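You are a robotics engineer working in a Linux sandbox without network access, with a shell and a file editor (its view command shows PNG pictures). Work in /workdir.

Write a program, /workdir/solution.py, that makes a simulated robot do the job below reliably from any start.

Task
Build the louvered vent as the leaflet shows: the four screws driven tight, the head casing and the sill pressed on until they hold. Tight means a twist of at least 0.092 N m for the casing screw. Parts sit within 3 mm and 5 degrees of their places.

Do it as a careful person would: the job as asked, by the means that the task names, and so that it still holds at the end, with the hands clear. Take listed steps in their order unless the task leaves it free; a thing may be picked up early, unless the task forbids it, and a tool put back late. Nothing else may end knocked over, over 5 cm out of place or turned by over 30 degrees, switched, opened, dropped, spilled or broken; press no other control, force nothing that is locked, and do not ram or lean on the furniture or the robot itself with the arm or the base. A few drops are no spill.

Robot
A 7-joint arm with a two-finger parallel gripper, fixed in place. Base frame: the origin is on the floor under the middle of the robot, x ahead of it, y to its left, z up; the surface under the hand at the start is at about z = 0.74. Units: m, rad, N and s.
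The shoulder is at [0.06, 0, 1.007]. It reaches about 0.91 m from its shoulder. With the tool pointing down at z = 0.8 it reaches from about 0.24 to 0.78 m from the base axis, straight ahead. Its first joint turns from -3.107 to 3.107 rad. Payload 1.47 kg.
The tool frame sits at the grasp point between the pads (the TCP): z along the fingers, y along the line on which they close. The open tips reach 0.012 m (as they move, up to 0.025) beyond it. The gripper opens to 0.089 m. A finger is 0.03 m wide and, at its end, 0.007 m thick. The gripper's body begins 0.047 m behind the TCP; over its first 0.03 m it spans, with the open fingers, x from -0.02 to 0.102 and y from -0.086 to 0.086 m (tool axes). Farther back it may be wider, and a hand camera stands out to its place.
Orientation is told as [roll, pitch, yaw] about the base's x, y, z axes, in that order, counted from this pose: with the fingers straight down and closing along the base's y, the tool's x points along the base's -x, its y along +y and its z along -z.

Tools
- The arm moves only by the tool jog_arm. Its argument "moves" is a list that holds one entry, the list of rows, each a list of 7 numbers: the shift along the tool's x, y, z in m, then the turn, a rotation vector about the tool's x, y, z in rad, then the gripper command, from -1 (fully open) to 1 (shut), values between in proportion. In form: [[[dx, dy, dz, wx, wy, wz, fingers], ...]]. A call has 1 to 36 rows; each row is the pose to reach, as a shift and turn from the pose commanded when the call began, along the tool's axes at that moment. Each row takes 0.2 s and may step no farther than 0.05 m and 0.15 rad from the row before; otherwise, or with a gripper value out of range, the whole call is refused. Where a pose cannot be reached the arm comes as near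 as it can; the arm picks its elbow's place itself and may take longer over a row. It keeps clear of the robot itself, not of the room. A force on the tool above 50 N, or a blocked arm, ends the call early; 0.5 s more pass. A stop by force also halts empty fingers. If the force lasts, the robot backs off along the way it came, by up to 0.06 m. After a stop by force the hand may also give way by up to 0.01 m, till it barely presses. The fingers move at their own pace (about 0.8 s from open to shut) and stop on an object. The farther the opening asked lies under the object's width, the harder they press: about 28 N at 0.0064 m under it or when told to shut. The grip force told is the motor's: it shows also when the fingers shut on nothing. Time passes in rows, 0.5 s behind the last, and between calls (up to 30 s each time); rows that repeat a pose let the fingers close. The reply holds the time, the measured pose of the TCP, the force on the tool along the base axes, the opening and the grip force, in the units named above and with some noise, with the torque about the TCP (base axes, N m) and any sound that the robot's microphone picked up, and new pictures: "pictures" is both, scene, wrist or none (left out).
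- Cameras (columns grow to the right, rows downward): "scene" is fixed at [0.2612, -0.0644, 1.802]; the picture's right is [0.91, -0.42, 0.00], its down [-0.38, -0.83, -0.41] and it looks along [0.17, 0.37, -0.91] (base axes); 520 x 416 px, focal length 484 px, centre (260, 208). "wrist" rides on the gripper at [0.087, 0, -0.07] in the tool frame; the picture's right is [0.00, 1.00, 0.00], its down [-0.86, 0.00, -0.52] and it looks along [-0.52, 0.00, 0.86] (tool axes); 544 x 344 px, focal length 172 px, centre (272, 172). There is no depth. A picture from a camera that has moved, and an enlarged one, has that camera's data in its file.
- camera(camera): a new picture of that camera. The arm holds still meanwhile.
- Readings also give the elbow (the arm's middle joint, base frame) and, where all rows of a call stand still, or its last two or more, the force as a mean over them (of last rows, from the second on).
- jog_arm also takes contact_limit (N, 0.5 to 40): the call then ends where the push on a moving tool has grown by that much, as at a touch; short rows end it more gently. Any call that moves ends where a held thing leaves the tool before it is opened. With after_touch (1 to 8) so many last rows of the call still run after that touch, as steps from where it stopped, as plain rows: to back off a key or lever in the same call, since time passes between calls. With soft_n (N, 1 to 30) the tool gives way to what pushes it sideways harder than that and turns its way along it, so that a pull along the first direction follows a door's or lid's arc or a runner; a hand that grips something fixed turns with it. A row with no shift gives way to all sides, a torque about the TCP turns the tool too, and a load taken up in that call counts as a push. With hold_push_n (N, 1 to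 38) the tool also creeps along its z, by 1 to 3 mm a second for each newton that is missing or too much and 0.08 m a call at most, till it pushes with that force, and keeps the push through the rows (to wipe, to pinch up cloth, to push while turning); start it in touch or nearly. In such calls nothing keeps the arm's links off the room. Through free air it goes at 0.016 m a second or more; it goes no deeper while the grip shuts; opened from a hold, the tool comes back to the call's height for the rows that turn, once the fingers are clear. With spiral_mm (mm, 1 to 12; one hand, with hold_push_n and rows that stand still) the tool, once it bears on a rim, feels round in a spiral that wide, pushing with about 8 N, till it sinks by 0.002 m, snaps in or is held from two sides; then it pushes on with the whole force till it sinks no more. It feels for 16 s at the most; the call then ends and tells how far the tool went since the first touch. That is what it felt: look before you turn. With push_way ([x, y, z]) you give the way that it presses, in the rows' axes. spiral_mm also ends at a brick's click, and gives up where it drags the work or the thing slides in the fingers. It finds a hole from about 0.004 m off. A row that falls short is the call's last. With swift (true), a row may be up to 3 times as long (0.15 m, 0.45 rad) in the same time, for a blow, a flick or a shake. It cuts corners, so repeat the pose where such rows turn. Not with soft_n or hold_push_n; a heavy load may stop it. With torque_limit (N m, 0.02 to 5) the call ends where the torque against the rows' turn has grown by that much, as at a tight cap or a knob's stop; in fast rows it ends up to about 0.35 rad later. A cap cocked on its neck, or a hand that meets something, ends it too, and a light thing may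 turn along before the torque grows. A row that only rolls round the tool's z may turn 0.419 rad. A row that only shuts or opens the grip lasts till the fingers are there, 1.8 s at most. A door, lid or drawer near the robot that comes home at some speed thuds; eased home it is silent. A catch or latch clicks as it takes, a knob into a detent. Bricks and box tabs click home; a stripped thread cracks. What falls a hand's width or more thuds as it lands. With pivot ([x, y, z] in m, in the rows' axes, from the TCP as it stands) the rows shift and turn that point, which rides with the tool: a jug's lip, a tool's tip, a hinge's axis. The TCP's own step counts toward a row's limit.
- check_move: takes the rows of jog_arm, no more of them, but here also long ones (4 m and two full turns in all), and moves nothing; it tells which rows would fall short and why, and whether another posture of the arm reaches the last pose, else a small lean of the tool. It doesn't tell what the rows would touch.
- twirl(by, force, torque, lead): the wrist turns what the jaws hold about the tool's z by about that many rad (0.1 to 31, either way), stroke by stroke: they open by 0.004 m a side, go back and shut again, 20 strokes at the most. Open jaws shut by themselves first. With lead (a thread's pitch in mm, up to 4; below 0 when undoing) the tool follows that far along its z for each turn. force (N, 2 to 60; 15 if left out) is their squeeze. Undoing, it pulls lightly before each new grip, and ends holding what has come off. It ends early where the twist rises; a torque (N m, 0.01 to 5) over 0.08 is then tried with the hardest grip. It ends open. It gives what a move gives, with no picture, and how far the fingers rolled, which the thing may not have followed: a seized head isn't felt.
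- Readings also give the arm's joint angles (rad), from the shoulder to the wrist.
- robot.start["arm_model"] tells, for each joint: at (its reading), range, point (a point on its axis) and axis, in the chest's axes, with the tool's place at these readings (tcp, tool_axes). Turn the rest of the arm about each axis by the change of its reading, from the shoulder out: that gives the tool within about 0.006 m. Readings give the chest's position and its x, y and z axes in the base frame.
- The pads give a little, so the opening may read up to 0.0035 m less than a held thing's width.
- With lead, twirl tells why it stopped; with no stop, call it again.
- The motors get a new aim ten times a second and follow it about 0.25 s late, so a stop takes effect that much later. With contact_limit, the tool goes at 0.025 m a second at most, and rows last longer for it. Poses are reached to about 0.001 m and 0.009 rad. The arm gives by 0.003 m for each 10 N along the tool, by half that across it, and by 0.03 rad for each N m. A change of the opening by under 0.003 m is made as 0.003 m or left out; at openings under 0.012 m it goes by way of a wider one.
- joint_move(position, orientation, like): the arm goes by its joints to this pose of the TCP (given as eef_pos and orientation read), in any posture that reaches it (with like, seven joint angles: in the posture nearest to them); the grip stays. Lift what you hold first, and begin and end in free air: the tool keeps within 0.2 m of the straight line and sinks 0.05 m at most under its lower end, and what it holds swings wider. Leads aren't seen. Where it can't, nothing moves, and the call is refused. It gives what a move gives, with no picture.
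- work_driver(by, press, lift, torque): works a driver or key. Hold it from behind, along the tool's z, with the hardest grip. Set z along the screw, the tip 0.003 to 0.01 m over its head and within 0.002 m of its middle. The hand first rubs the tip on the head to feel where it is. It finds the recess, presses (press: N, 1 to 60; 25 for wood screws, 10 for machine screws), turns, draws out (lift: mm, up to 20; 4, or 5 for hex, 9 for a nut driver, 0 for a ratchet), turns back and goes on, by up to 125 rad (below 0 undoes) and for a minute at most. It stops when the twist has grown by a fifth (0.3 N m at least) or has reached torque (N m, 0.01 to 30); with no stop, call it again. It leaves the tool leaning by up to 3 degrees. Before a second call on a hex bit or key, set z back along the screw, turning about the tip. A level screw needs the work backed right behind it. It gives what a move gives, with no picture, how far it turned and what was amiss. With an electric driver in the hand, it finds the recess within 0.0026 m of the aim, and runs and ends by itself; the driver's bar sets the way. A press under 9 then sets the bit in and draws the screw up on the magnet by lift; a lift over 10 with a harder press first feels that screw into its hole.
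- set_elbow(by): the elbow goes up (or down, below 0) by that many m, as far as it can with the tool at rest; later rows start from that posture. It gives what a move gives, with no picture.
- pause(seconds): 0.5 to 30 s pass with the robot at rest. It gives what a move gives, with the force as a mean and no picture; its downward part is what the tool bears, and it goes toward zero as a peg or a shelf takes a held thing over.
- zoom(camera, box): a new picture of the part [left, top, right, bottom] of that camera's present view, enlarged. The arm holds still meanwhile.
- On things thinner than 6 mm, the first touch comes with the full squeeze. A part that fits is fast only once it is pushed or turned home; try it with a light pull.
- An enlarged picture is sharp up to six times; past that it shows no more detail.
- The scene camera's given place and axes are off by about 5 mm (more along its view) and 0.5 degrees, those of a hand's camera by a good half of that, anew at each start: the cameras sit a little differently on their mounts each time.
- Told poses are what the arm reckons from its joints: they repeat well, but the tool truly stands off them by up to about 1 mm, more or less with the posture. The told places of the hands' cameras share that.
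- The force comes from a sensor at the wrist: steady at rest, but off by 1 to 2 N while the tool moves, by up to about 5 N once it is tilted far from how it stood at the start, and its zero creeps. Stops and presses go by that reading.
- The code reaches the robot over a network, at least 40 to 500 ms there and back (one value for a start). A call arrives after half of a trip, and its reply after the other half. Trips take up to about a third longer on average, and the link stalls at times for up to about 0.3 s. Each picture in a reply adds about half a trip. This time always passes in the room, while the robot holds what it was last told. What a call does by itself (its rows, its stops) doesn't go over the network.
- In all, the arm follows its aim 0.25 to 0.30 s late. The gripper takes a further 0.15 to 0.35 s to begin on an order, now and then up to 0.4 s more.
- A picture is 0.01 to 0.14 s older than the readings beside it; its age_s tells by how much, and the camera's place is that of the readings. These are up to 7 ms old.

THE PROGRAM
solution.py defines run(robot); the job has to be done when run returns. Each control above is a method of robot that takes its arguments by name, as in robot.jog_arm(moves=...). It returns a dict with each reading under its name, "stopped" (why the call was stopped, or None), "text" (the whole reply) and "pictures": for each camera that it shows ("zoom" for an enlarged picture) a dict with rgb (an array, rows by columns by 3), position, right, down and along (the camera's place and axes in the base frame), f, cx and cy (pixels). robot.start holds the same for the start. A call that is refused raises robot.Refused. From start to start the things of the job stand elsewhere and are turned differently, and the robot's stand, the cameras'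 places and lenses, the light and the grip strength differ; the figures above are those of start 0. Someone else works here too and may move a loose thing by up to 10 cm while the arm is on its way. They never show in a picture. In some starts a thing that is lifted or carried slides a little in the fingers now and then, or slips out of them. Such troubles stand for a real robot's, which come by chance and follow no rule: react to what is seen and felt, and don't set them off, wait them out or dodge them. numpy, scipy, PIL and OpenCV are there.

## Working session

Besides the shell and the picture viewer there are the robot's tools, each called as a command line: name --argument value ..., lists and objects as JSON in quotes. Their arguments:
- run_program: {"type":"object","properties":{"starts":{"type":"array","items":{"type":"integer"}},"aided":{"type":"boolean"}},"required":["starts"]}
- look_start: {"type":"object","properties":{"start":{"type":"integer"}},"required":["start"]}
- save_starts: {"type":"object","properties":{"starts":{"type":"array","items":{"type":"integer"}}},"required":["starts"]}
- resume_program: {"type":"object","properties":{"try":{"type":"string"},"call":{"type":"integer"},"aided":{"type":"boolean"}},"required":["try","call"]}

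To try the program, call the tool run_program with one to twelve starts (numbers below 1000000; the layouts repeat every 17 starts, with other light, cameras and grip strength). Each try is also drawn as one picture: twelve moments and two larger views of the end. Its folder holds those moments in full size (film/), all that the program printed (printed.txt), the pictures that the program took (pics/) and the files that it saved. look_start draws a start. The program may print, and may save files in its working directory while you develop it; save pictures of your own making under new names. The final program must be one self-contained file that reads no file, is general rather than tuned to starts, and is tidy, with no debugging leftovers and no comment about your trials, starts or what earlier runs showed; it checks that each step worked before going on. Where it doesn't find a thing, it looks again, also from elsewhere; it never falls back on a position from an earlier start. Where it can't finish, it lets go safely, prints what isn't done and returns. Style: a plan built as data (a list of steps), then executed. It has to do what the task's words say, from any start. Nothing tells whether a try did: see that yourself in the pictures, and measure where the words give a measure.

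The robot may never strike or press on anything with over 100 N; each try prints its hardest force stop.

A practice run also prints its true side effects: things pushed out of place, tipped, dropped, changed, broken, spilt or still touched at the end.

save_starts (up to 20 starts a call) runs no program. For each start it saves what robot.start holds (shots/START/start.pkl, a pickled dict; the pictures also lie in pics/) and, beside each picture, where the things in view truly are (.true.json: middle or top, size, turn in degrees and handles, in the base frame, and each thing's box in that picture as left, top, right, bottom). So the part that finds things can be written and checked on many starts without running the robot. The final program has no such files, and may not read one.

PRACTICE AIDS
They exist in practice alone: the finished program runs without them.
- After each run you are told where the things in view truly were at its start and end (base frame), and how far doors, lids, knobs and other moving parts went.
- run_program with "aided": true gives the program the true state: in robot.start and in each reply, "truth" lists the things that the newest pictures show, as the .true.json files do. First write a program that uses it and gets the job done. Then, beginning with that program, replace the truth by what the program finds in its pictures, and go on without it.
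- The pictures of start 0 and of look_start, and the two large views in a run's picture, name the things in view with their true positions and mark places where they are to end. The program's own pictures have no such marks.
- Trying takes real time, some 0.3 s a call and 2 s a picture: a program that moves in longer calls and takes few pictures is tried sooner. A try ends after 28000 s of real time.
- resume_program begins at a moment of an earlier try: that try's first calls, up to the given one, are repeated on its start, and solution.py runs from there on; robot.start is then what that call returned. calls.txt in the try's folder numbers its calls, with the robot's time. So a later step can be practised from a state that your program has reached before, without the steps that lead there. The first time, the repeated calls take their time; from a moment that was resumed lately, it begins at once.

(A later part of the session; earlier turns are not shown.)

```bash
cd /workdir && sed -n 1,420p dev/p5_job.py
```

```text
# ---------------------------------------------------------------- the job

# Where to look for loose parts, in the frame's axes; the nearest to a part's usual side comes first.
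STATIONS = np.array([(0, -190, 0), (300, -150, 0), (380, 30, 0), (-330, -100, 0)]) * MM
# The views that measure the frame: a place on it (mm), the camera's swing and slant (degrees), its distance (mm).
MEASURING_VIEWS = ((0, 0, 80, -10, 250), (-150, -40, 0, 0, 180), (-100, 0, 20, 30, 250), (0, 0, 0, 0, 170),
                   (100, 0, -20, 30, 250), (150, -40, 0, 0, 180), (0, 0, -80, -10, 250))
# For each loose part: the search's step and least score, and the picture's half width.
SEARCH = {CASING: (3 * MM, 0.35, 0.27), SILL: (3 * MM, 0.35, 0.22), HEAD: (3 * MM, 0.35, 0.22),
          SCREW: (MM, 0.24, 0.125)}
# For each bar: how high above its foot the fingertips stay, how high it may ride on its pegs before it is pressed,
# the places along it (mm) to take it, the best first, and the known things of its colour.
Bar = namedtuple("Bar", "depth rides offsets alike")
BARS = {CASING: Bar(MM, 2.5 * MM, (15, 25, 5, 40, 60), ("frame's casing",)),
        SILL: Bar(10 * MM, 4 * MM, (10, 20, 0, 35, -15, 50, -35, 65, -50, -65), ("frame's louver",)),
        HEAD: Bar(3 * MM, 4 * MM, (8, 0, 20, 35, -15, 50, -35), ("frame's casing",))}
# Grips on the driver that keep its bit in the camera's view: the lean (degrees), the height and the set-back (mm).
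DRIVER_GRIPS = ((-30, 195, 0), (-40, 195, 0), (-20, 195, 0), (-50, 168, 8), (-60, 138, 5))
DOWN_GROOVE = unit((-1, 0, -1))
SCREW_LEAN = 55 * DEG
TIPPING = 55 * DEG
CORNER = 13 * MM
SWEEP_TILTS = ((0, 0), (15, 0), (30, 0), (40, 0), (0, 15), (0, -15), (20, 15), (20, -15))
SLAT_LYING = Pose((0, SLAT.height / 2, SLAT.width / 2), turn(X * np.pi / 2))
# A way to take a slat: the tool's pose in the slat's axes, and the opening, before and after the jaws shut.
Grip = namedtuple("Grip", "cost hand held gap width")


def usual_grips():
    """The ways to take a slat from the rack."""
    for (rank, lean), offset, level in product(enumerate((-20, 20, -10, 10, -30, 30, 40, 50)), (0, 25), (32, 38, 45)):
        hand = grasp((-offset * MM, 0, level * MM), (lean < 0) * np.pi, lean * DEG, SLAT.width)
        yield Grip(0.03 * rank + offset / 100 + (level - 32) / 25, hand, hand, SLAT.width + 9 * MM, SLAT.width)


def odd_grips():
    """The ways to take a slat that lies anyhow: by its edges, or by its faces, which the jaws may have to turn."""
    for offset, yaw, lean in product((0, 20, -20, 38, -38, 54, -54), (0, np.pi), (0, 20, -20, 40, -40, 60, -60)):
        cost, edge = abs(offset) / 200 + abs(lean) / 200, -CORNER * np.sign(lean)
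        for level, roll in product((34, 44), (0, 20, -20, 40, -40)):
            point = np.array([offset, 0, level - abs(lean) / 6]) * MM
            held, pinch = grasp(point, yaw, lean * DEG, SLAT.width, edge), Pose((0, 0, (level + 58) / 2 * MM))
            hand = pinch @ Pose(R=turn(X * roll * DEG)) @ pinch.inv() @ held
            yield Grip(cost + (level - 34) / 50 + abs(roll) / 80, hand, held, (16 + abs(roll) / 2) * MM, SLAT.width)
        for depth, roll in product((-4, 1), (0, 15, -15)):
            width, point = SLAT.height * np.cos(roll * DEG), np.array([offset, 0, depth - abs(roll) / 2]) * MM
            hand = SLAT_LYING.inv() @ grasp(point, yaw, lean * DEG, width, edge, roll * DEG)
            yield Grip(0.3 + cost + depth / 40 + abs(lean) / 200 + abs(roll) / 50, hand, hand, width + 9 * MM, width)


class Job(Worker):
    def __init__(self, robot):
        super().__init__(robot)
        self.tries = 0
        self.frame = self.rack = self.driver = self.driver_yaw = None
        self.sightings = []
        self.slots, self.grooves = list(range(9)), [*range(1, 9), 0]
        self.target = self.unpushed = self.unloaded = None
        self.holes, self.heads, self.tight = {}, {}, set()
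        self.groove_offsets = round_about((0, 0.4), product((0, 2.5, -2.5, 5, -5), (0.4, 1.9, -1.1, 3.4)))

    # ---- getting to know the place

    def find_frame(self):
        scene = camera_of(self.arm.robot.start["pictures"]["scene"])
        model = self.arm.model
        yaw = model.outward(scene.p + scene.z * (TABLE - scene.p[2]) / scene.z[2])
        yaw += (0, 0.35, -0.35, 0.8, -0.8)[self.tries % 5]
        spot = self.on_table(model.shoulder) + 0.48 * heading(yaw)
        self.look_down(spot, 0.455, yaw, 8 * DEG)
        score, frame = self.eye.whole().search(FRAME.faces, spot, 0.5, 4 * MM)[0]
        if score < 0.3:
            raise Trouble("the frame is not in view")
        if frame.y @ (frame.p - model.shoulder) < 0:
            frame = frame @ Pose(R=turn(Z * np.pi))
        self.frame, self.sightings = frame, []
        self.look_down(frame @ (FRAME_HEIGHT * Z), 0.38)
        if self.sight_holes(14 * MM) < 3:
            raise Trouble("what looked like the frame has no screw holes")
        self.settle_frame()

    def sight_holes(self, reach):
        """Note where the frame's screw holes show from here. Tells how many did."""
        count = len(self.sightings)
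        for hole in SCREW_HOLES - HOLE_SHADE * Z:
            view = self.eye.look(self.frame @ hole)
            pixel = view.hole(self.frame @ hole, 4.2 * MM, reach) if view.shows(self.frame @ hole) else None
            if pixel is not None:
                self.sightings.append((view, hole, pixel))
        return len(self.sightings) - count

    def settle_frame(self):
        self.frame, miss = self.eye.calibrate(self.sightings, self.frame)
        self.table = self.frame.p[2]
        self.room.put("table", self.frame, (-2000, 2000, -2000, 2000, -500, 0))
        self.room.put("frame", self.frame, *FRAME_BOXES)
        self.room.put("leaflet", self.frame @ Pose((0, 98 * MM, 0), turn(-26.8 * DEG * X)), (-400, 190, 0, 60, 0, 300))
        self.room.put("leaflet's foot", self.frame, (-400, 190, 98, 500, 0, 10))
        return miss

    def find_driver(self):
        """Find the electric driver by the cross on its top, and the stand by the hand driver beside it."""
        spots = [self.frame @ (u * MM, v * MM, 0) for u, v in ((280, 100), (300, -50), (430, 100), (150, 150))]
        for spot in ([self.on_table(self.driver.p)] if self.driver else []) + spots:
            for _ in range(2):
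                self.look_down(spot + 0.227 * Z, 0.26, slant=20 * DEG)
                view = self.eye.look(spot + 0.227 * Z, 0.14)
                score, pose = view.search(DRIVER.faces, spot, 0.14, MM)[0]
                if score < 0.26:
                    break
                pose += DRIVER_FOOT * Z
                pose, share = self.eye.look(pose @ DRIVER.corners).fit(DRIVER, pose, STANDING, 4 * MM)
                if share > 0.6:
                    self.driver = pose
                    return self.place_stand(view)
                spot = self.on_table(pose.p)
        raise Trouble("the electric driver was not found")

    def place_stand(self, view):
        foot = self.on_table(self.driver.p)
        score, other = view.search(HAND_DRIVER_FACES, foot, 0.1, MM)[0]
        beside = other.p - foot
        if score > 0.3 and 0.06 < np.linalg.norm(beside) < 0.11:
            stand = Pose(foot, axes_from(Z, beside))
            self.room.put("stand", stand, (-55, 139, -35, 35, 0, 70))
            self.room.put("hand driver", other, (-18, 18, -18, 18, 0, 198))
        else:
            self.room.put("stand", Pose(foot, self.frame.R), (-55, 139, -90, 90, 0, 70))
            self.room.put("hand driver", Pose(foot, self.frame.R), (45, 100, -70, 70, 0, 198))
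        self.room.put("driver", self.driver, DRIVER_BOX)
        self.room.drop("unseen")

    def calibrate(self):
        """Learn how the camera truly sits from the frame's screw holes, seen from several sides."""
        yaw = self.arm.model.outward(self.frame.p)
        for u, v, swing, slant, distance in MEASURING_VIEWS:
            target = self.frame @ (u * MM, v * MM, FRAME_HEIGHT)
            self.look_down(target, distance * MM, yaw + swing * DEG, slant * DEG)
            self.sight_holes(10 * MM)
            miss = self.settle_frame()
        if len(self.sightings) < 16 or miss > 0.5 * MM:
            raise Trouble("the frame's holes could not be measured")

    def relocate_frame(self):
        """Measure the frame anew: it has some play in its fence."""
        self.sightings = []
        self.look_down(self.frame @ (FRAME_HEIGHT * Z), 0.24 + 0.04 * self.tries)
        if self.sight_holes(5 * MM) < 3:
            raise Trouble("the frame's holes are not in view")
        frame, miss = self.eye.locate(self.sightings, self.frame)
        note('   LOCATE',self.frame.local(frame.p)*1000,(frame.yaw-self.frame.yaw)/DEG,miss*1000)
        if miss > MM:
            raise Trouble("the frame's holes could not be measured")
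        self.frame = frame

    def find_rack(self):
        for station in np.roll(STATIONS, 1 - self.tries, 0)[:2]:
            spot = self.frame @ station
            self.look_down(spot, 0.42)
            score, pose = self.eye.look(spot, 0.26).search(RACK.faces, spot, 0.2, 3 * MM)[0]
            if score < 0.25:
                continue
            self.look_down(pose.p + 0.06 * Z, 0.3)
            view = self.eye.look(pose @ RACK.corners, 0.03)
            pose = view.search(RACK.faces, pose.p, 0.16, 2 * MM)[0][1]
            pose, share = view.fit(RACK, pose, FLAT, 6 * MM)
            if share > 0.3:
                self.rack = pose
                self.room.put("rack", pose, *RACK_BOXES)
                for slot in self.slots:
                    self.room.put(f"slat {slot}", self.slot_pose(slot), SLAT.box)
                return
        raise Trouble("the rack of slats was not found")

    # ---- loose parts

    def sight(self, part, spot, count):
        """Likely poses of a part on the free table round a spot, from where the camera is."""
        step, least, span = SEARCH[part]
        found = self.eye.look(spot, span).search(part.faces, spot, span, step, count, max(part.width, 0.03))
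        return [pose for score, pose in found
                if score > least and self.room.clearance(pose.p + 3 * MM * Z, skip=["table", "litter"]) > 0]

    def spots_for(self, part):
        """Places where a part was seen: earlier, and then in a survey of the table."""
        leads = self.leads[part]
        while leads:
            yield leads.pop(0)
        for station in STATIONS if part is CASING else np.roll(STATIONS, -1, 0):
            spot = self.frame @ station + ring(0.06, 3)[self.tries % 4]
            self.look_down(spot, 0.45)
            for tile in ring(0.175, 6 if part is SCREW else 0):
                for pose in self.sight(part, spot + tile, 4 if part is SCREW else 2):
                    if all(np.linalg.norm(pose.p - lead) > 0.02 for lead in leads):
                        leads.append(pose.p)
            while leads:
                yield leads.pop(0)

    def find_at(self, part, spot):
        """The pose of a part on the table round a spot, or None. What lies round it is noted in self.ground."""
        self.look_down(spot, 0.33)
        for pose in sorted(self.sight(part, spot, 3), key=lambda pose: np.linalg.norm(pose.p - spot) > 0.03):
            view = self.eye.look(pose @ part.corners, 0.01 + part.length / 40)
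            fits = [view.fit(part, pose @ flip, FLAT, 4 * MM + part.length / 40) for flip in part.flips[:2]]
            pose, share = max(fits, key=lambda fit: fit[1])
            if share > max(0.5 - 0.04 * self.tries, 0.3):
                self.note_ground(self.eye.look(pose.p, Ground.SPAN), pose.p, part, pose)
                return pose
        return None

    def find(self, part):
        self.ground = None
        for spot in self.spots_for(part):
            pose = self.find_at(part, spot)
            if pose:
                return pose
        raise Trouble(f"no {part.name} was found")

    def approach(self, part, pose, grip, gap):
        """Hover over a grip and look once more. Gives the part's pose and the grip as they are now."""
        self.leads[part].insert(0, self.on_table(pose.p))
        self.arm.set_gap(gap)
        self.travel(grip + 0.045 * Z)
        view = self.eye.look(pose @ part.corners)
        view.depth = self.room.depths(view, ("frame", "rack", "stand"))
        now, share = view.fit(part, pose, FLAT, 3 * MM)
        if share < 0.3:
            self.tried.append(grip)
            raise Trouble(f"the {part.name} is no longer seen where it was")
        return now, now @ pose.inv() @ grip

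    def best_seat(self, part, hold, places):
        """The best of some poses for a held part, which may be rolled a little for the arm's sake; or None."""
        options = [(abs(roll) * 4, place @ Pose(R=turn(X * roll)))
                   for place in places for roll in np.array([0, 3, -3, 5, -5, 8, -8]) * DEG]
        return best_of(options, lambda pose: self.merit(pose @ hold.inv(), part.width + 0.012, ["frame"]))

    def bar_grip(self, part, pose, places):
        """The best grip and opening for taking a casing or the sill across its width, or None."""
        def merit(option):
            worth = self.untried(option[0]) and self.merit(*option, ["table"])
            seat = worth > 0 and self.best_seat(part, option[0].inv() @ pose, places)
            return worth * (0.5 + 0.5 * self.merit(seat @ pose.inv() @ option[0], option[1], ["frame"])) if seat else 0

        bar, options = BARS[part], []
        for (rank, offset), side, (lean, high), slack in product(
                enumerate(bar.offsets), (1, -1), ((0, 0), (0, 4 * MM), (0.3, 0.3 * CORNER)), (0.016, 0.008)):
            grip = pose @ grasp((side * offset * MM, 0, bar.depth + high), (side < 0) * np.pi, lean, part.width)
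            options.append((0.1 * rank + 70 * high + 20 * (0.016 - slack), (grip, part.width + slack)))
        return best_of(options, merit)

    def find_bar(self, part, places):
        """The pose of a bar on the table. One that was lost may first have to be fetched and set on its foot."""
        spot = self.astray.pop(part, None)
        if spot is None:
            return self.find(part)
        pose = self.tries < 2 and self.find_at(part, spot)
        if pose and np.linalg.norm(pose.p - spot) < 0.08:
            self.astray[part] = spot
            return pose
        for _ in range(5):
            pose = self.find_astray(part, spot, BARS[part].alike, [place + PEG_HEIGHT * Z for place in places])
            if pose.p[2] < self.table + 4 * MM and abs(pose.x[2]) < 0.03 and pose.z[2] > 0.98:
                return Pose.flat(*self.on_table(pose.p), pose.yaw)
            self.fetch_bar(part, pose)
            spot = self.astray[part]
        raise Trouble(f"the {part.name} does not come to lie on its foot")

    def ground_in_front(self, part, pose, u=0):
        """Look at the table in front of the frame, as it will be once a part has been taken up."""
        front = self.frame @ (STATIONS[0] + u * X)
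        self.look_down(front, 0.33)
        self.note_ground(self.eye.look(front, Ground.SPAN), front, part, pose)
        return self.ground

    def fetch_bar(self, part, pose):
        """Take a bar however it lies and lay it in front of the frame. A toppled one is tipped toward its foot."""
        level = Pose(pose @ part.middle, axes_from(Z - pose.x * pose.x[2], pose.x))
        quarters = round(np.arctan2(-pose.z @ level.y, pose.z @ level.z) / (np.pi / 2))
        squared = Pose(R=turn(X * quarters * np.pi / 2)) @ Pose(-part.middle)
        tipped = Pose(R=turn(X * -np.sign(quarters) * TIPPING)) @ squared
        tipped -= (tipped @ part.corners)[:, 2].min() * Z
        held, top = level @ squared, part.half[2 - quarters % 2]
        gap, here, front = np.hypot(part.width, part.height) + 0.012, self.ground, self.ground_in_front(part, pose)
        beds = [(abs(u) + abs(v + 0.19) + abs(np.sin(yaw)) / 5, self.frame @ Pose.flat(u, v, 0, yaw) @ tipped)
                for u in (0, 0.04, -0.04) for v in np.linspace(-0.25, -0.13, 5) for yaw in np.arange(12) * np.pi / 6]
        beds = [(cost, bed) for cost, bed in beds
                if front.bears(bed @ part.bulk) and min(self.room_for(bed @ part.bulk, 0.02, ["table"])) > 0]

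        def bed_for(grip):
            return best_of(beds, lambda bed: self.merit(bed @ held.inv() @ grip, 2 * top + 0.01, ["table"]))

        def merit(grip):
            self.ground = here
            worth = self.untried(grip) and self.room_to_take(grip, gap)
            self.ground = front
            return worth if worth > 0 and bed_for(grip) else -1.0

        depths = (6 * MM, top) if quarters else (2 * top - 2 * MM, top, 6 * MM)
        options = [(abs(x) + 0.2 * rank, level @ grasp((x, 0, top - depth), side, 0, part.width))
                   for x in (0, 0.035, -0.035, 0.06, -0.06) for side in (0, np.pi) for rank, depth in enumerate(depths)]
        grip = self.choose(options, f"fetch the {part.name}", merit)
        bed, self.ground = bed_for(grip), here
        self.tried.append(grip)
        self.arm.set_gap(gap)
        with self.room.having("stray", pose, part.box):
            self.travel(grip - 0.04 * grip.z)
        self.feel(grip, 3)
        unloaded = self.arm.force
        if not self.shut_on(part, self.arm.tool.inv() @ held, gap / 2, gap / 2 - 0.01):
            self.rise(0.04)
            raise Trouble(f"the fingers missed the {part.name}")
        self.draw_out(unloaded)
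        self.source = bed, front
        self.put_back()
        self.tried.clear()

    def take_bar(self, part, places):
        """Take a casing or the sill; one that leaves the fingers no room is first slid aside."""
        for _ in range(3):
            pose = self.find_bar(part, places)
            choice = self.bar_grip(part, pose, places)
            if choice:
                self.pinch_bar(part, pose, *choice)
                return self.rise(0.06)
            self.slide_bar(part, pose, places)
        raise Trouble(f"the {part.name} does not come to lie where it can be taken")

    def slide_bar(self, part, pose, places):
        """Pinch a bar wherever the fingers have room, and slide it over the table to where it can be taken."""
        gap, body = part.width + 7 * MM, pose @ part.grid(6 * MM)
        options = [(abs(share) + 60 * high, pose @ grasp((share * part.length, 0, high), side, 0, part.width))
                   for share in np.linspace(-0.45, 0.45, 11) for side in (0, np.pi)
                   for high in np.linspace(BARS[part].depth, part.height - 2.5 * MM, 5)]
        grip = self.choose(options, f"take or shift the {part.name}",
                           lambda grip: self.untried(grip) and self.merit(grip, gap, ["table"], 2 * MM))
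        least = np.minimum(self.room_for(body, 0), 0) - 2 * MM

        def merit(shift):
            for share in np.linspace(0.2, 1, 5):
                if (np.any(self.room_for(body + share * shift, 0) < least)
                        or self.merit(grip + share * shift, gap, ["table"]) <= 0):
                    return -1.0
            return 1.0 if self.bar_grip(part, pose + shift, places) else 0.1

        options = [(far + abs(np.cos(swing)) / 50, far * heading(pose.yaw + swing))
                   for swing in np.arange(8) * np.pi / 4 for far in (0.015, 0.03, 0.06)]
        shift = self.choose(options, f"shift the {part.name}", merit)
        note("   SLIDE", self.frame.R.T @ shift * 1000, pose.local(grip.p) * 1000, merit(shift))
        self.pinch_bar(part, pose, grip, gap)
        self.feel(self.arm.aim + shift, 5)
        self.leads[part].insert(0, self.on_table(self.arm.tool @ self.hold.p))
        self.let_go(gap)
        self.rise(0.045)

    def pinch_bar(self, part, pose, grip, gap):
        pose, grip = self.approach(part, pose, grip, gap)
        self.glide(grip + 0.035 * Z)
        if self.feel(grip) > 3 * MM or not self.shut_on(part, self.arm.tool.inv() @ pose, part.width, 3 * MM):
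            self.tried.append(grip)
            self.rise(0.05)
            raise Trouble(f"the fingers missed the {part.name}")
        self.hold.p[1] = 0
        self.leads[part].pop(0)
        self.astray.pop(part, None)

    def onto_pegs(self, goal):
        """Lower the held part toward a pose of the tool, feeling round for its pegs. Tells whether it is on them."""
        unloaded = self.arm.force[2]
        short = self.feel(goal - 2 * MM * Z, step=2.5 * MM) - 2 * MM
        while short > 2.5 * MM and self.arm.force[2] < unloaded + 7:
            self.arm.move(self.arm.aim - 1.5 * MM * Z)
            self.check_hold()
            short = self.arm.tool.p[2] - goal.p[2]
        if 2.5 * MM < short < PEG_HEIGHT + 2.5 * MM:
            self.arm.bear_down(10, 3, spiral_mm=4)
            self.check_hold()
            short = self.arm.tool.p[2] - goal.p[2]
            note("   SPIRAL", short * 1000, self.frame.R.T @ (self.arm.tool.p - goal.p) * 1000)
        return short <= BARS[self.part].rides or self.arm.heard("snap")

    def seat(self, places):
        """Set the held part onto its pegs, in one of the poses that are right for it, and let go."""
        part = self.part
        place = self.best_seat(part, self.hold, places)
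        if place is None:
            raise Trouble(f"no way to set down the {part.name}")
        self.travel(place @ self.hold.inv() + 0.04 * Z)
        self.arm.sounds.clear()
        for attempt, along in enumerate((0, 0, 4, -4)):
            if attempt == 1:
                outward = unit((place.p - self.frame.p) * (1, 1, 0))
                self.gauge(place + PEG_HEIGHT * Z + 7 * MM * place.x + 3 * MM * outward)
            goal = place @ self.hold.inv() + along * MM * place.x
            self.glide(goal + (15 * MM if attempt else PEG_HEIGHT + SLIDE) * Z)
            if self.onto_pegs(goal):
                self.let_go(part.width + 0.012)
                return self.arm.ease_off(0.045)
            self.arm.ease_off(0.02)
        self.rise(0.03)
        raise Trouble(f"the {part.name} does not go onto its pegs")

    # ---- slats

    def slot_pose(self, slot):
        return self.rack @ Pose((0, RACK_SLOTS[slot], SLAT_FOOT))

    def slat_pose(self, groove, depth):
        """The pose of a slat whose lower edge is a depth into a groove."""
        mouth = Pose((GROOVE_MOUTHS[groove], 0, FRAME_HEIGHT), axes_from(-DOWN_GROOVE, Y))
        return self.frame @ (mouth + depth * DOWN_GROOVE)

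    def room_to_insert(self, grip, groove, depth):
        worth = 1.0
        for way in (depth, -0.045):
            if worth > 0:
                goal = self.slat_pose(groove, way) @ grip.held
                worth = min(worth, self.merit(goal, grip.width + 6 * MM, ["litter"], 2 * MM))
```

```bash
cd /workdir && sed -n 420,704p dev/p5_job.py; cat dev/t65.py
```

```text
                worth = min(worth, self.merit(goal, grip.width + 6 * MM, ["litter"], 2 * MM))
        return worth

    def target_for(self, grip):
        """The first empty groove to which a slat can be brought in a grip, and how deep; None if there is none."""
        targets = [(groove, depth) for groove in self.grooves for depth in (24 * MM, 18 * MM)]
        return next((target for target in targets if self.room_to_insert(grip, *target) > 0.3), None)

    def grip_slat(self, pose, grip):
        """Shut the fingers on a slat, from a little way off."""
        goal = pose @ grip.hand
        if self.feel(goal) < 4 * MM:
            hold = self.arm.tool.inv() @ goal @ grip.held.inv()
            if self.shut_on(SLAT, hold, 0.975 * grip.width, 0.075 * grip.width + 2 * MM):
                self.hold.p[1] -= (self.hold @ SLAT.middle)[1]
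                return True
        return False

    def take_slat(self):
        slot, groove = self.slots[0], self.grooves[0]
        self.target = groove, 24 * MM if 0 < groove < 8 else 18 * MM

        def merit(option):
            pose, grip = option
            worth = min(self.merit(pose @ grip.hand, grip.gap, [f"slat {slot}"], 1.5 * MM),
                        self.room_to_insert(grip, *self.target))
            return worth > 0 and worth * self.nearness(pose @ grip.hand, self.slat_pose(*self.target) @ grip.hand)

        options = [(grip.cost, (self.slot_pose(slot) @ flip, grip))
                   for grip in usual_grips() for flip in SLAT.flips[:2]]
        pose, grip = self.choose(options, "take a slat", merit)
        self.arm.set_gap(grip.gap)
        self.travel(pose @ grip.hand + 0.045 * Z)
        self.glide(pose @ grip.hand + 0.03 * Z)
        taken = self.grip_slat(pose, grip)
        self.room.drop(f"slat {self.slots.pop(0)}")
        self.rise(0.082)
        if not taken:
            self.astray[SLAT] = self.on_table(pose.p)
            raise Trouble("the fingers missed the slat")

    def retrieve_slat(self):
        """Find a slat that went astray and take it up, unless it sits in a pair of grooves."""
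        slots = {slot: self.slot_pose(slot) for slot in range(9) if slot not in self.slots}
        grooves = [self.slat_pose(groove, depth) for groove in self.grooves for depth in (0.03, GROOVE_LENGTH)]
        for _ in range(4):
            found = self.find_astray(SLAT, self.astray[SLAT], ("slat", "frame's louver"), [*slots.values(), *grooves])
            for slot, pose in slots.items():
                if np.all(np.abs(pose.local(found @ SLAT.bulk) - SLAT.middle) < SLAT.half + 0.01) and self.tries % 3:
                    self.slots.insert(0, slot)
                    return self.take_slat()
            for groove in self.grooves:
                spread = np.abs(self.slat_pose(groove, 0).local(found @ SLAT.bulk))
                if np.all(spread < (0.069, 0.0065, 0.07)) and self.tries % 3:
                    self.unpushed = groove
                    return None
            if len(self.tried) < 2 and self.take_stray_slat(found):
                return None
            self.tried.clear()
            self.drag_slat(found if found.y[2] > 0 else found @ SLAT.flips[1])
        raise Trouble("the slat does not come to lie where it can be taken")

    def take_stray_slat(self, found):
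        """Take a slat as it lies, if possible so that it can be put in at once. Tells whether there was a way."""
        def merit(option):
            pose, grip = option
            worth = self.untried(pose @ grip.hand) and self.room_to_take(pose @ grip.hand, grip.gap)
            return worth > 0 and worth * (1 if self.target_for(grip) else 0.4)

        options = [(grip.cost / 2, (found @ flip, grip)) for grip in odd_grips() for flip in SLAT.flips]
        with self.room.having("stray", found, SLAT.box):
            choice = best_of(options, merit)
            if choice is None:
                return False
            pose, grip = choice
            self.target, goal = self.target_for(grip), pose @ grip.hand
            note("   GRIP", grip.cost, grip.gap, self.frame.R.T @ goal.z, grip.hand.p * 1000, self.target)
            self.arm.set_gap(grip.gap)
            self.travel(goal - 0.04 * goal.z)
        unloaded = self.arm.force
        self.tried.append(goal)
        if not self.grip_slat(pose, grip):
            self.glide(goal - 0.04 * goal.z)
            raise Trouble("the fingers missed the slat")
        self.draw_out(unloaded)
        self.tried.clear()
        return True

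    def drag_slat(self, pose):
        """Slide a slat to where it lies more freely."""
        sides = pose @ (np.array([(x, 0, z) for x in range(-50, 51, 25) for z in (-9, 67)]) * MM)

        def freedom(shift):
            return np.mean([np.clip(min(self.room_for(side[None] + shift, 0, ["table"])) / 0.01, 0.1, 1)
                            for side in sides])

        shifts = [(0.1 * (0.3 - back), pose @ (SLAT.middle + SLAT.half * (Y - back * way)), far * pose.R @ way)
                  for way, far, back in product((X, -X, Z, -Z), (0.03, 0.055, 0.085), (0, 0.3))]
        self.drag(SLAT, pose, pose.y, shifts, freedom)

    def lay_slat_aside(self):
        """Lay the held slat flat on the rack, or across the slats in it, with an edge standing out for a new grip."""
        across = len(self.slots) > 4
        bed = RACK_SLOTS[self.slots] if across else np.delete(RACK_SLOTS, self.slots)
        level, rim = (SLAT_FOOT + SLAT.height, 0.04) if across else (RACK_HEIGHT, 0.055)
        options = []
        for side, quarter, flip, share in product((1, -1), (1, 3), SLAT.flips[:2], (0, 0.3, 0.5, 0.7, 1)):
            middle = self.rack @ (side * rim * (share == 0), bed.mean(), level)
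            flat = Pose(R=turn(Z * (self.rack.yaw + quarter * np.pi / 2))) @ SLAT_LYING @ flip
            pose = Pose(R=turn(share * turn_between((flat @ self.hold.inv()).z, -Z))) @ flat
            pose += middle - (pose @ SLAT.corners)[:, 2].min() * Z
            options.append((share - np.linalg.norm(middle - self.frame.p), pose))
        gap = self.grip_gap + 0.012
        pose = self.choose(options, "lay the slat down",
                           lambda pose: self.merit(pose @ self.hold.inv() + 3 * MM * Z, gap, ["litter"], 2 * MM))
        self.lay_down(pose, gap)
        self.astray[SLAT] = self.on_table(pose @ SLAT.middle)

    def insert_slat(self):
        groove, depth = self.target
        self.travel(self.slat_pose(groove, -0.045) @ self.hold.inv())
        for offset in self.groove_offsets:
            hand = Pose(np.r_[offset, 0] * MM) @ self.hold.inv()
            self.glide(self.slat_pose(groove, -SLIDE) @ hand)
            if self.feel(self.slat_pose(groove, depth) @ hand) < min(9 * MM, depth - 0.012):
                if SLAT not in self.astray:
                    self.groove_offsets = round_about(offset, self.groove_offsets)
                by_edges, self.unpushed = self.grip_gap > 0.03, groove
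                self.let_go(self.grip_gap + 6 * MM)
                return self.glide(self.arm.aim - 0.035 * (self.arm.aim.z if by_edges else self.frame.R @ DOWN_GROOVE))
        self.glide(self.slat_pose(groove, -0.045) @ hand)
        self.target = None
        raise Trouble("the slat does not go into its grooves")

    def push_slat(self, groove, offset):
        """Push a slat down its grooves with shut fingers. Tells how far short of home it ended."""
        home = self.slat_pose(groove, GROOVE_LENGTH)
        options = []
        for (rank, lean), roll in product(enumerate(np.array([20, -20, 30, -30, 40, -40]) * DEG), (23, 35)):
            side = np.sign(lean)
            hand = grasp((offset, 0, SLAT.height), (lean < 0) * np.pi, lean, 0, -side * CORNER, -side * roll * DEG)
            options.append((0.05 * rank + (roll - 23) / 40, home @ hand))
        goal = self.choose(options, "push the slat",
                           lambda pose: min(self.merit(pose + out * home.z, MM, ["frame"]) for out in (0, 0.055)))
        self.arm.set_gap(0)
        self.travel(goal + 0.055 * home.z)
        short = self.feel(goal - 5 * MM * home.z, 6) - 5 * MM
        self.glide(goal + 0.055 * home.z)
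        return short

    def fit_slat(self):
        if self.unpushed is None and self.part is not SLAT:
            if SLAT in self.astray:
                self.retrieve_slat()
            else:
                self.take_slat()
        if self.part is SLAT and self.target is None:
            self.lay_slat_aside()
            self.retrieve_slat()
        if self.part is SLAT:
            if self.target is None:
                raise Trouble("the slat cannot be put in as it is held")
            self.insert_slat()
        groove = self.unpushed
        shorts = [self.push_slat(groove, 0)]
        if shorts[0] > 3 * MM:
            shorts = [self.push_slat(groove, offset) for offset in (0.035, -0.035, 0)]
        self.unpushed, home = None, self.slat_pose(groove, GROOVE_LENGTH)
        if np.abs(shorts).max() > 3 * MM:
            self.astray[SLAT] = self.on_table(home @ SLAT.middle)
            raise Trouble("the slat is not home in its grooves")
        self.astray.pop(SLAT, None)
        self.grooves.remove(groove)
        self.room.put(f"frame's louver {groove}", home, SLAT.box)

    # ---- casings

    def fit_casing(self, v):
        places = [self.frame @ Pose.flat(0, v * MM, FRAME_HEIGHT, yaw) for yaw in (0, np.pi)]
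        if self.part is not CASING:
            self.take_bar(CASING, places)
        self.seat(places)
        self.room.put(f"frame's casing {v}", self.frame, (-144, 144, v - 16, v + 16, 50, 63))

    def check_casing(self, v):
        """Measure a casing's two screw holes, which have to lie over the frame's."""
        for screw in np.flatnonzero(SCREW_HOLES[:, 1] * v > 0):
            place = self.frame @ (SCREW_HOLES[screw] + CASING.height * Z)
            self.look_down(place, 0.2, slant=0.15 * (self.tries % 4))
            view = self.eye.look(place)
            pixel = view.hole(place, 5.4 * MM, 4 * MM)
            if pixel is None or np.linalg.norm(view.at_height(pixel, place[2]) - place) > 3 * MM:
                raise Trouble("the casing's hole is not over the frame's")
            self.holes[screw] = view.at_height(pixel, place[2])

    # ---- screws

    @staticmethod
    def screw_grip(pose):
        """The grip on a screw's head that leaves its shank free."""
        return grasp(pose.p, pose.yaw, SCREW_LEAN, SCREW.width, -CORNER)

    def pinch_screw(self, pose, grip, gap, leeway, skew=0.0):
        """Take a screw off the table. The jaws turn one that lies askew between them."""
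        note('   PINCH', gap, skew / DEG, np.degrees(np.arccos(-grip.z[2])))
        pose, grip = self.approach(SCREW, pose, grip, gap)
        self.glide(grip + 10 * MM * Z)
        short = self.feel(grip - 3 * MM * Z, 2, 2 * MM) - 3 * MM
        self.arm.move(self.arm.aim + MM * Z)
        hold = self.arm.tool.inv() @ (Pose(pose.p + short * Z, turn(Z * skew) @ pose.R))
        if short > 3.5 * MM or not self.shut_on(SCREW, hold, SCREW.width, leeway):
            self.tried.append(grip)
            self.rise(0.04)
            raise Trouble("the fingers missed the screw")
        self.hold.p[1] = 0
        self.leads[SCREW].pop(0)
        self.rise(0.01)

    def head_merit(self, pose, gap=0.02):
        return self.untried(self.screw_grip(pose)) and self.merit(self.screw_grip(pose), gap, ["table"])

    def any_screw_grip(self, pose):
        """The best grip, opening and skew for taking a screw as it lies, or None."""
        options = []
        for skew, way, lean, slack in product((0, 25, -25), (0, 180), (0, 20, -20, 40, 55), (11, 6)):
            across = abs(np.sin(skew * DEG))
            point, gap = pose @ (0.0115 * across * X), SCREW.width + slack * MM + 0.02 * across
            for edge in [-CORNER * np.sign(lean)] if lean else [0, -0.01, 0.01]:
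                grip = grasp(point, pose.yaw + (skew + way) * DEG, lean * DEG, SCREW.width, edge)
                cost = 0.7 * across + abs(lean) / 250 + 5 * abs(edge) + 0.02 * (11 - slack)
                options.append((cost, (grip, gap, skew * DEG)))
        return best_of(options, lambda option: self.untried(option[0]) and self.merit(*option[:2], ["table"]))

    def take_screw(self):
        """Take a screw by its head; one that lies awkwardly is first shifted to where there is room."""
        for _ in range(6):
            pose = self.find(SCREW)
            for gap in (0.02, 0.015):
                if self.head_merit(pose, gap) > 0.3:
                    return self.pinch_screw(pose, self.screw_grip(pose), gap, 2.5 * MM)
            choice = self.any_screw_grip(pose)
            if choice is None:
                self.sweep_screw(pose)
            else:
                self.shift_screw(pose, *choice)
        raise Trouble("the screw does not come to lie where it can be taken")

    def room_to_lie(self, pose):
        """The merit of a pose on the table for a screw."""
        if not self.ground.bears(pose @ (2 * SCREW.bulk)):
            return -1.0
        return min(self.ground.clearance(pose @ SCREW.bulk, 0.008),
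                   self.room.clearance(pose @ SCREW.bulk, 0.008, ["table", "litter"])) / 0.015

    def bed_for_screw(self, held, hold, gap):
        """A pose on the ground in view where a screw can be laid down and then be taken by its head, or None."""
        def merit(pose):
            worth = self.room_to_lie(pose)
            if worth > 0:
                worth = min(worth, self.merit(pose @ hold.inv(), gap, ["table"]))
            return min(worth, 2 * self.head_merit(pose) - 1.1) if worth > 0 else worth

        middle, options = self.on_table(self.ground.middle), []
        for dx, dy, yaw in product(*[np.linspace(-0.12, 0.12, 9)] * 2, np.arange(-6, 6) * np.pi / 6):
            pose = Pose.flat(*(middle + (dx, dy, 0)), held.yaw + yaw)
            options.append((3 * np.hypot(dx, dy) + abs(yaw) / 20, pose))
        return best_of(options, merit)

    def shift_screw(self, pose, grip, gap, skew):
        """Take a screw as it lies and lay it down better: close by, or else in front of the frame."""
        held, here = Pose(pose.p, turn(Z * skew) @ pose.R), self.ground
        bed = self.bed_for_screw(held, grip.inv() @ held, gap)
        if bed is None:
            self.ground_in_front(SCREW, pose, 0.1)
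            bed = self.bed_for_screw(held, grip.inv() @ held, gap)
        if bed is None:
            self.ground = here
            return self.sweep_screw(pose)
        there, self.ground = self.ground, here
        self.pinch_screw(pose, grip, gap, 6 * MM, skew)
        self.ground = there
        self.lay_down(bed, min(gap, self.grip_gap + 0.008))
        self.leads[SCREW].insert(0, bed.p)

    def sweeps(self, pose):
__name__='x'; exec(open('/workdir/dev/lg.py').read())
note=print
r=Run('088_start106'); j=state('088_start106','stand screw 4'); j.tried=[]
class Done(Exception): pass
def stop(*a): raise Done
j.arm.set_gap=stop
def trial(n,pose=None):
    e=[e for e in r.of('fit') if e['n']==n]; seen=Pose(*max(e,key=lambda e:e['share'])['out'])
    j.note_ground(r.view(n+1),seen.p,SCREW,seen); pose=seen if pose is None else j.frame@Pose.flat(pose[0]*MM,pose[1]*MM,0,pose[2]*DEG)
    j.tried=[]; t=time.time(); print('screw',j.frame.local(pose.p)*1000,'yaw %.0f'%np.degrees(pose.yaw-j.frame.yaw),'grip',j.any_screw_grip(pose) is not None)
    try: j.sweep_screw(pose)
    except Done: print('  start',j.frame.local(j.tried[0].p)*1000,'ease %.2f'%j.arm.model.ease(j.arm.model.posture(j.tried[0])))
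    except Trouble as x: print('  ',x)
    print('  took %.1f'%(time.time()-t))
print({k:(j.frame.local(v[0].p)*1000,np.degrees(v[0].yaw-j.frame.yaw)) for k,v in j.room.things.items() if k in('stand','hand driver')})
trial(396); trial(426); trial(426,(420,90,-60)); trial(426,(412,65,-60)); trial(436,(404,52,-60))
```

```bash
cd /workdir && sed -n 800,1043p dev/p5_job.py
```

```text
        self.lose(SCREW, hole)
        raise Trouble("the screw does not stand in its hole")

    def take_driver(self):
        self.find_driver()
        options = []
        for side, skew, (lean, height, back) in product(range(4), (0, 5, -5, 10, -10, 15, -15), DRIVER_GRIPS):
            yaw = self.driver.yaw + (90 * side + skew) * DEG
            grip = Pose(self.driver @ (height * MM * Z) + back * MM * heading(yaw), grasp(Z, yaw, lean * DEG, 0).R)
            options.append((abs(skew) / 20 + abs(lean + 30) / 60, grip))
        grip = self.choose(options, "take the driver", lambda grip: self.untried(grip) and min(
            self.merit(grip + rise * Z, 0.07, ["driver"]) for rise in (0, 0.09)))
        self.arm.set_gap(0.07)
        self.travel(grip - 0.08 * grip.z)
        pose, share = self.eye.look(self.driver @ DRIVER.corners).fit(DRIVER, self.driver, STANDING, 4 * MM)
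        if share < 0.5 or np.linalg.norm(pose @ DRIVER.middle - self.driver @ DRIVER.middle) > 7 * MM:
            self.tried.append(grip)
            raise Trouble("the driver is no longer seen where it was")
        hold = grip.inv() @ Pose(self.driver.p, axes_from(Z, grip.x))
        if self.feel(grip) > 4 * MM or not self.shut_on(DRIVER, hold, 45 * MM, 7 * MM):
            self.glide(grip - 0.08 * grip.z)
            raise Trouble("the fingers missed the driver")
        self.driver_yaw = (grip @ hold).yaw
        self.room.drop("driver")
        self.glide(self.arm.aim + 0.09 * Z, step=0.01)

    def hover_driver(self, points, yaws, skip):
        """Bring the held driver upright over the first of some points. Gives its pose with the tip at that point."""
        def merit(yaw):
            goals = [Pose.flat(*point, yaw) @ self.hold.inv() for point in points]
            worth = min(self.merit(goal, skip=skip) for goal in goals)
            return worth * self.nearness(goals[0]) if worth > 0 else worth

        pose = Pose.flat(*points[0], self.choose(yaws, "bring the driver there", merit))
        self.travel(pose @ self.hold.inv() + 0.045 * Z)
        return pose

    def measure_bit(self, pose):
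        """Learn where the bit's tip is: its height by a light touch on a casing, the rest from a picture."""
        self.gauge(pose)
        for rise in (0.014, 0.008):
            self.rise(rise)
            driver = self.arm.tool @ self.hold
            tip, score = self.eye.look(driver.p, 0.025).point(BIT_SIDE, driver.p, 0.035, 0.008)
            note("   BIT", score, driver.local(tip) * 1000, self.hold.inv().p * 1000)
            if score > 0.5:
                pivot = driver @ (self.hold.inv().p * Z)
                self.hold = self.arm.tool.inv() @ Pose(tip, axes_from(pivot - tip, driver.x))
                return

    def run_driver(self):
        """Press the driver down, which runs it, till its clutch clicks or it sinks no more. Tells which."""
        self.arm.sounds.clear()
        still = 0
        for push in (8, 10, 10, 10, 10, 12, 12, 12):
            height = self.arm.tool.p[2]
            self.arm.bear_down(push, 9)
            self.check_hold()
            still = still + 1 if height - self.arm.tool.p[2] < 0.5 * MM else 0
            if self.arm.heard("click") or still == 3:
                break
        return self.arm.heard("click")

    def free_bit(self):
        """Draw the bit out of a screw. It binds there, and would lift the frame, until push and twist are off it."""
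        slack, pull = 0.03, 3
        for _ in range(30):
            push, twist = self.arm.force[2] - self.unloaded[0], self.arm.moment[2] - self.unloaded[1]
            tip = Pose(self.arm.aim @ self.hold.p)
            note("   FREE", push, twist * 100)
            if abs(push) > 2.5:
                self.arm.move(self.arm.aim + np.clip(push / 2.2, -2, 5) * MM * Z)
            elif abs(twist) > slack:
                back = np.copysign(min(0.004 + abs(twist) / 20, 0.025), twist)
                self.arm.move(tip @ Pose(R=turn(Z * back)) @ tip.inv() @ self.arm.aim)
                slack += 0.003
            else:
                stopped = self.arm.move(self.arm.aim + 0.012 * Z, step=2 * MM, contact_limit=pull + max(push, 0))
                if not stopped and self.arm.force[2] > self.unloaded[0] - 3:
                    self.arm.ease_off(0.015)
                    return self.check_hold()
                slack, pull = 0, min(pull + 0.7, 7)
        raise Trouble("the bit sticks in the screw")

    def drive_screw(self, screw):
        if screw in self.tight:
            return self.free_bit() if self.part is DRIVER else None
        if self.part is not DRIVER:
            self.take_driver()
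        head = self.heads[screw]
        beside = head - np.sign(SCREW_HOLES[screw, 0]) * (0.045 + 0.005 * self.tries) * self.frame.x
        yaws = [(abs(np.sin(swing)) / 8, self.frame.yaw + swing) for swing in np.arange(24) * np.pi / 12]
        pose = self.hover_driver([beside, head], yaws, ["frame", f"screw {screw}"])
        self.measure_bit(pose)
        for offset in ring(2.2 * MM, 4 if self.tries else 0):
            goal = Pose(head + offset, pose.R) @ self.hold.inv()
            self.glide(goal + (SCREW_STANDS + 8 * MM) * Z)
            self.unloaded = self.arm.force[2], self.arm.moment[2]
            touch = self.feel(goal + 4 * MM * Z, 3, 2.5 * MM) + 4 * MM
            note("drive", offset, touch)
            if touch > 6 * MM or self.tries > 1:
                if self.run_driver():
                    self.tight.add(screw)
                    self.room.drop(f"screw {screw}")
                    return self.free_bit()
                self.free_bit()
            self.glide(goal + (SCREW_STANDS + 8 * MM) * Z)
        raise Trouble("the screw is not tight")

    def lower_driver(self, goal):
        """Feel the held driver into its stand: coarsely till the bit finds the hole, then finely till all goes in."""
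        offsets, found = spiral(3.5 * MM, 12 + 6 * self.tries), False
        while offsets:
            over = goal + offsets.pop(0)
            self.glide(over + 0.03 * Z)
            short = self.feel(over - (STAND_HEIGHT - DRIVER_FOOT + 3 * MM) * Z, 3)
            if short < 0.04:
                return
            self.glide(over + 0.03 * Z)
            if short < 0.062 and not found:
                goal, offsets, found = over, spiral(1.7 * MM, 18)[1:], True
        raise Trouble("the driver does not go into its stand")

    def return_driver(self):
        """Put the driver back into its stand; if it has left the hand, see that it stands there."""
        if self.part is not DRIVER:
            return self.find_driver()
        mouth = self.on_table(self.driver.p) + STAND_HEIGHT * Z
        yaws = [(abs(swing), self.driver_yaw + swing) for swing in np.arange(-2, 3) * 6 * DEG]
        self.lower_driver(self.hover_driver([mouth], yaws, ["stand"]) @ self.hold.inv())
        self.let_go(0.07)
        self.arm.move(self.arm.aim - 0.08 * self.arm.aim.z)
        self.room.put("driver", self.driver, DRIVER_BOX)

    # ---- the sill and the head casing

    def fit_end(self, part, u, yaws):
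        """Set the sill or the head casing on its pegs, at a place along the frame, and press it home."""
        places = [self.frame @ Pose.flat(u * MM, 0, FRAME_HEIGHT, yaw * DEG) for yaw in yaws]
        if part.name not in self.room.things:
            if self.part is not part:
                self.take_bar(part, places)
            self.seat(places)
            self.room.put(part.name, places[0], part.box)
        top = self.frame @ (np.copysign(END_PEGS, u), 0, FRAME_HEIGHT + part.height)
        options = [(abs(swing) / 10, grasp(top, self.frame.yaw + np.pi / 2 + swing, 0, 0))
                   for swing in np.arange(-3, 4) * np.pi / 6]
        goal = self.choose(options, f"press the {part.name}", lambda pose: self.merit(pose, MM, ["frame", part.name]))
        self.arm.set_gap(0)
        self.travel(goal + 0.01 * Z)
        height = self.feel(goal - 8 * MM * Z, step=2 * MM) - 8 * MM
        seated = -3 * MM < height < 4 * MM
        for push in (12, 20, 26, 31, 36) if seated else ():
            self.arm.bear_down(push, 4)
            if self.arm.heard("snap"):
                break
        note("press", height * 1000, self.arm.heard("snap"), self.arm.tool.p[2] - goal.p[2])
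        self.arm.ease_off(0.04)
        if not seated or not self.arm.heard("snap") and self.tries % 2:
            self.room.drop(part.name)
            self.lose(part, top)
            raise Trouble(f"the {part.name} is not on its pegs")
        if not self.arm.heard("snap"):
            raise Trouble(f"the {part.name} did not snap home")

    def stand_clear(self):
        self.look_down(self.frame.p, 0.42)

    def put_back(self):
        """Put whatever the hand holds back where it came from."""
        if self.part is DRIVER:
            self.return_driver()
        elif self.part:
            pose, self.ground = self.source
            self.lose(self.part, pose.p)
            self.lay_down(pose, self.grip_gap + 8 * MM)

    def recover(self):
        """Ease off whatever the hand touches. A part that has failed three times is put back, to be taken anew."""
        try:
            self.arm.move(self.arm.aim + 0.02 * Z, contact_limit=10)
            self.check_hold()
            if self.tries % 3 == 2 and self.part is not SLAT:
                self.put_back()
        except self.faults as trouble:
            print(trouble)

    def give_up(self):
        """End with an empty hand that touches nothing."""
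        with suppress(*self.faults):
            self.put_back()
        with suppress(*self.faults):
            if self.part:
                self.feel(self.arm.aim - (self.arm.aim.p[2] - self.table) * Z, 3)
                self.let_go(self.grip_gap + 0.012)
            self.rise(0.05)


TRIES = 8
PLAN = [
    ("find the frame", Job.find_frame),
    ("find the drivers", Job.find_driver),
    ("measure the frame", Job.calibrate),
    ("find the slats", Job.find_rack),
    *[(f"slat {slat}", Job.fit_slat) for slat in (1, 2)],
    ("measure the frame again", Job.relocate_frame),
    *[(f"slat {slat}", Job.fit_slat) for slat in range(3, 10)],
    ("measure the frame once more", Job.relocate_frame),
    ("far side casing", Job.fit_casing, 74),
    ("check the far side casing", Job.check_casing, 74),
    ("near side casing", Job.fit_casing, -74),
    ("check the near side casing", Job.check_casing, -74),
    *[(f"stand screw {screw + 1}", Job.stand_screw, screw) for screw in range(4)],
    *[(f"drive screw {screw + 1}", Job.drive_screw, screw) for screw in range(4)],
    ("put the driver back", Job.return_driver),
    ("sill", Job.fit_end, SILL, -156, (90, -90)),
    ("head casing", Job.fit_end, HEAD, 165.2, (-90,)),
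    ("stand clear", Job.stand_clear),
]


def carry_out(job, step):
    """Do one step of the plan, trying again where it fails. Tells whether it was done."""
    what, action, *arguments = step
    job.tried.clear()
    for job.tries in range(TRIES):
        job.ground = None
        try:
            action(job, *arguments)
            return True
        except job.faults as trouble:
            print(f"{what}: {trouble}")
            job.recover()
    return False


def run(robot):
    job = Job(robot)
    for index, step in enumerate(PLAN):
        if not carry_out(job, step):
            job.give_up()
            print("Not done:", ", ".join(what for what, *_ in PLAN[index:]))
            return
    print("The vent is built.")
```

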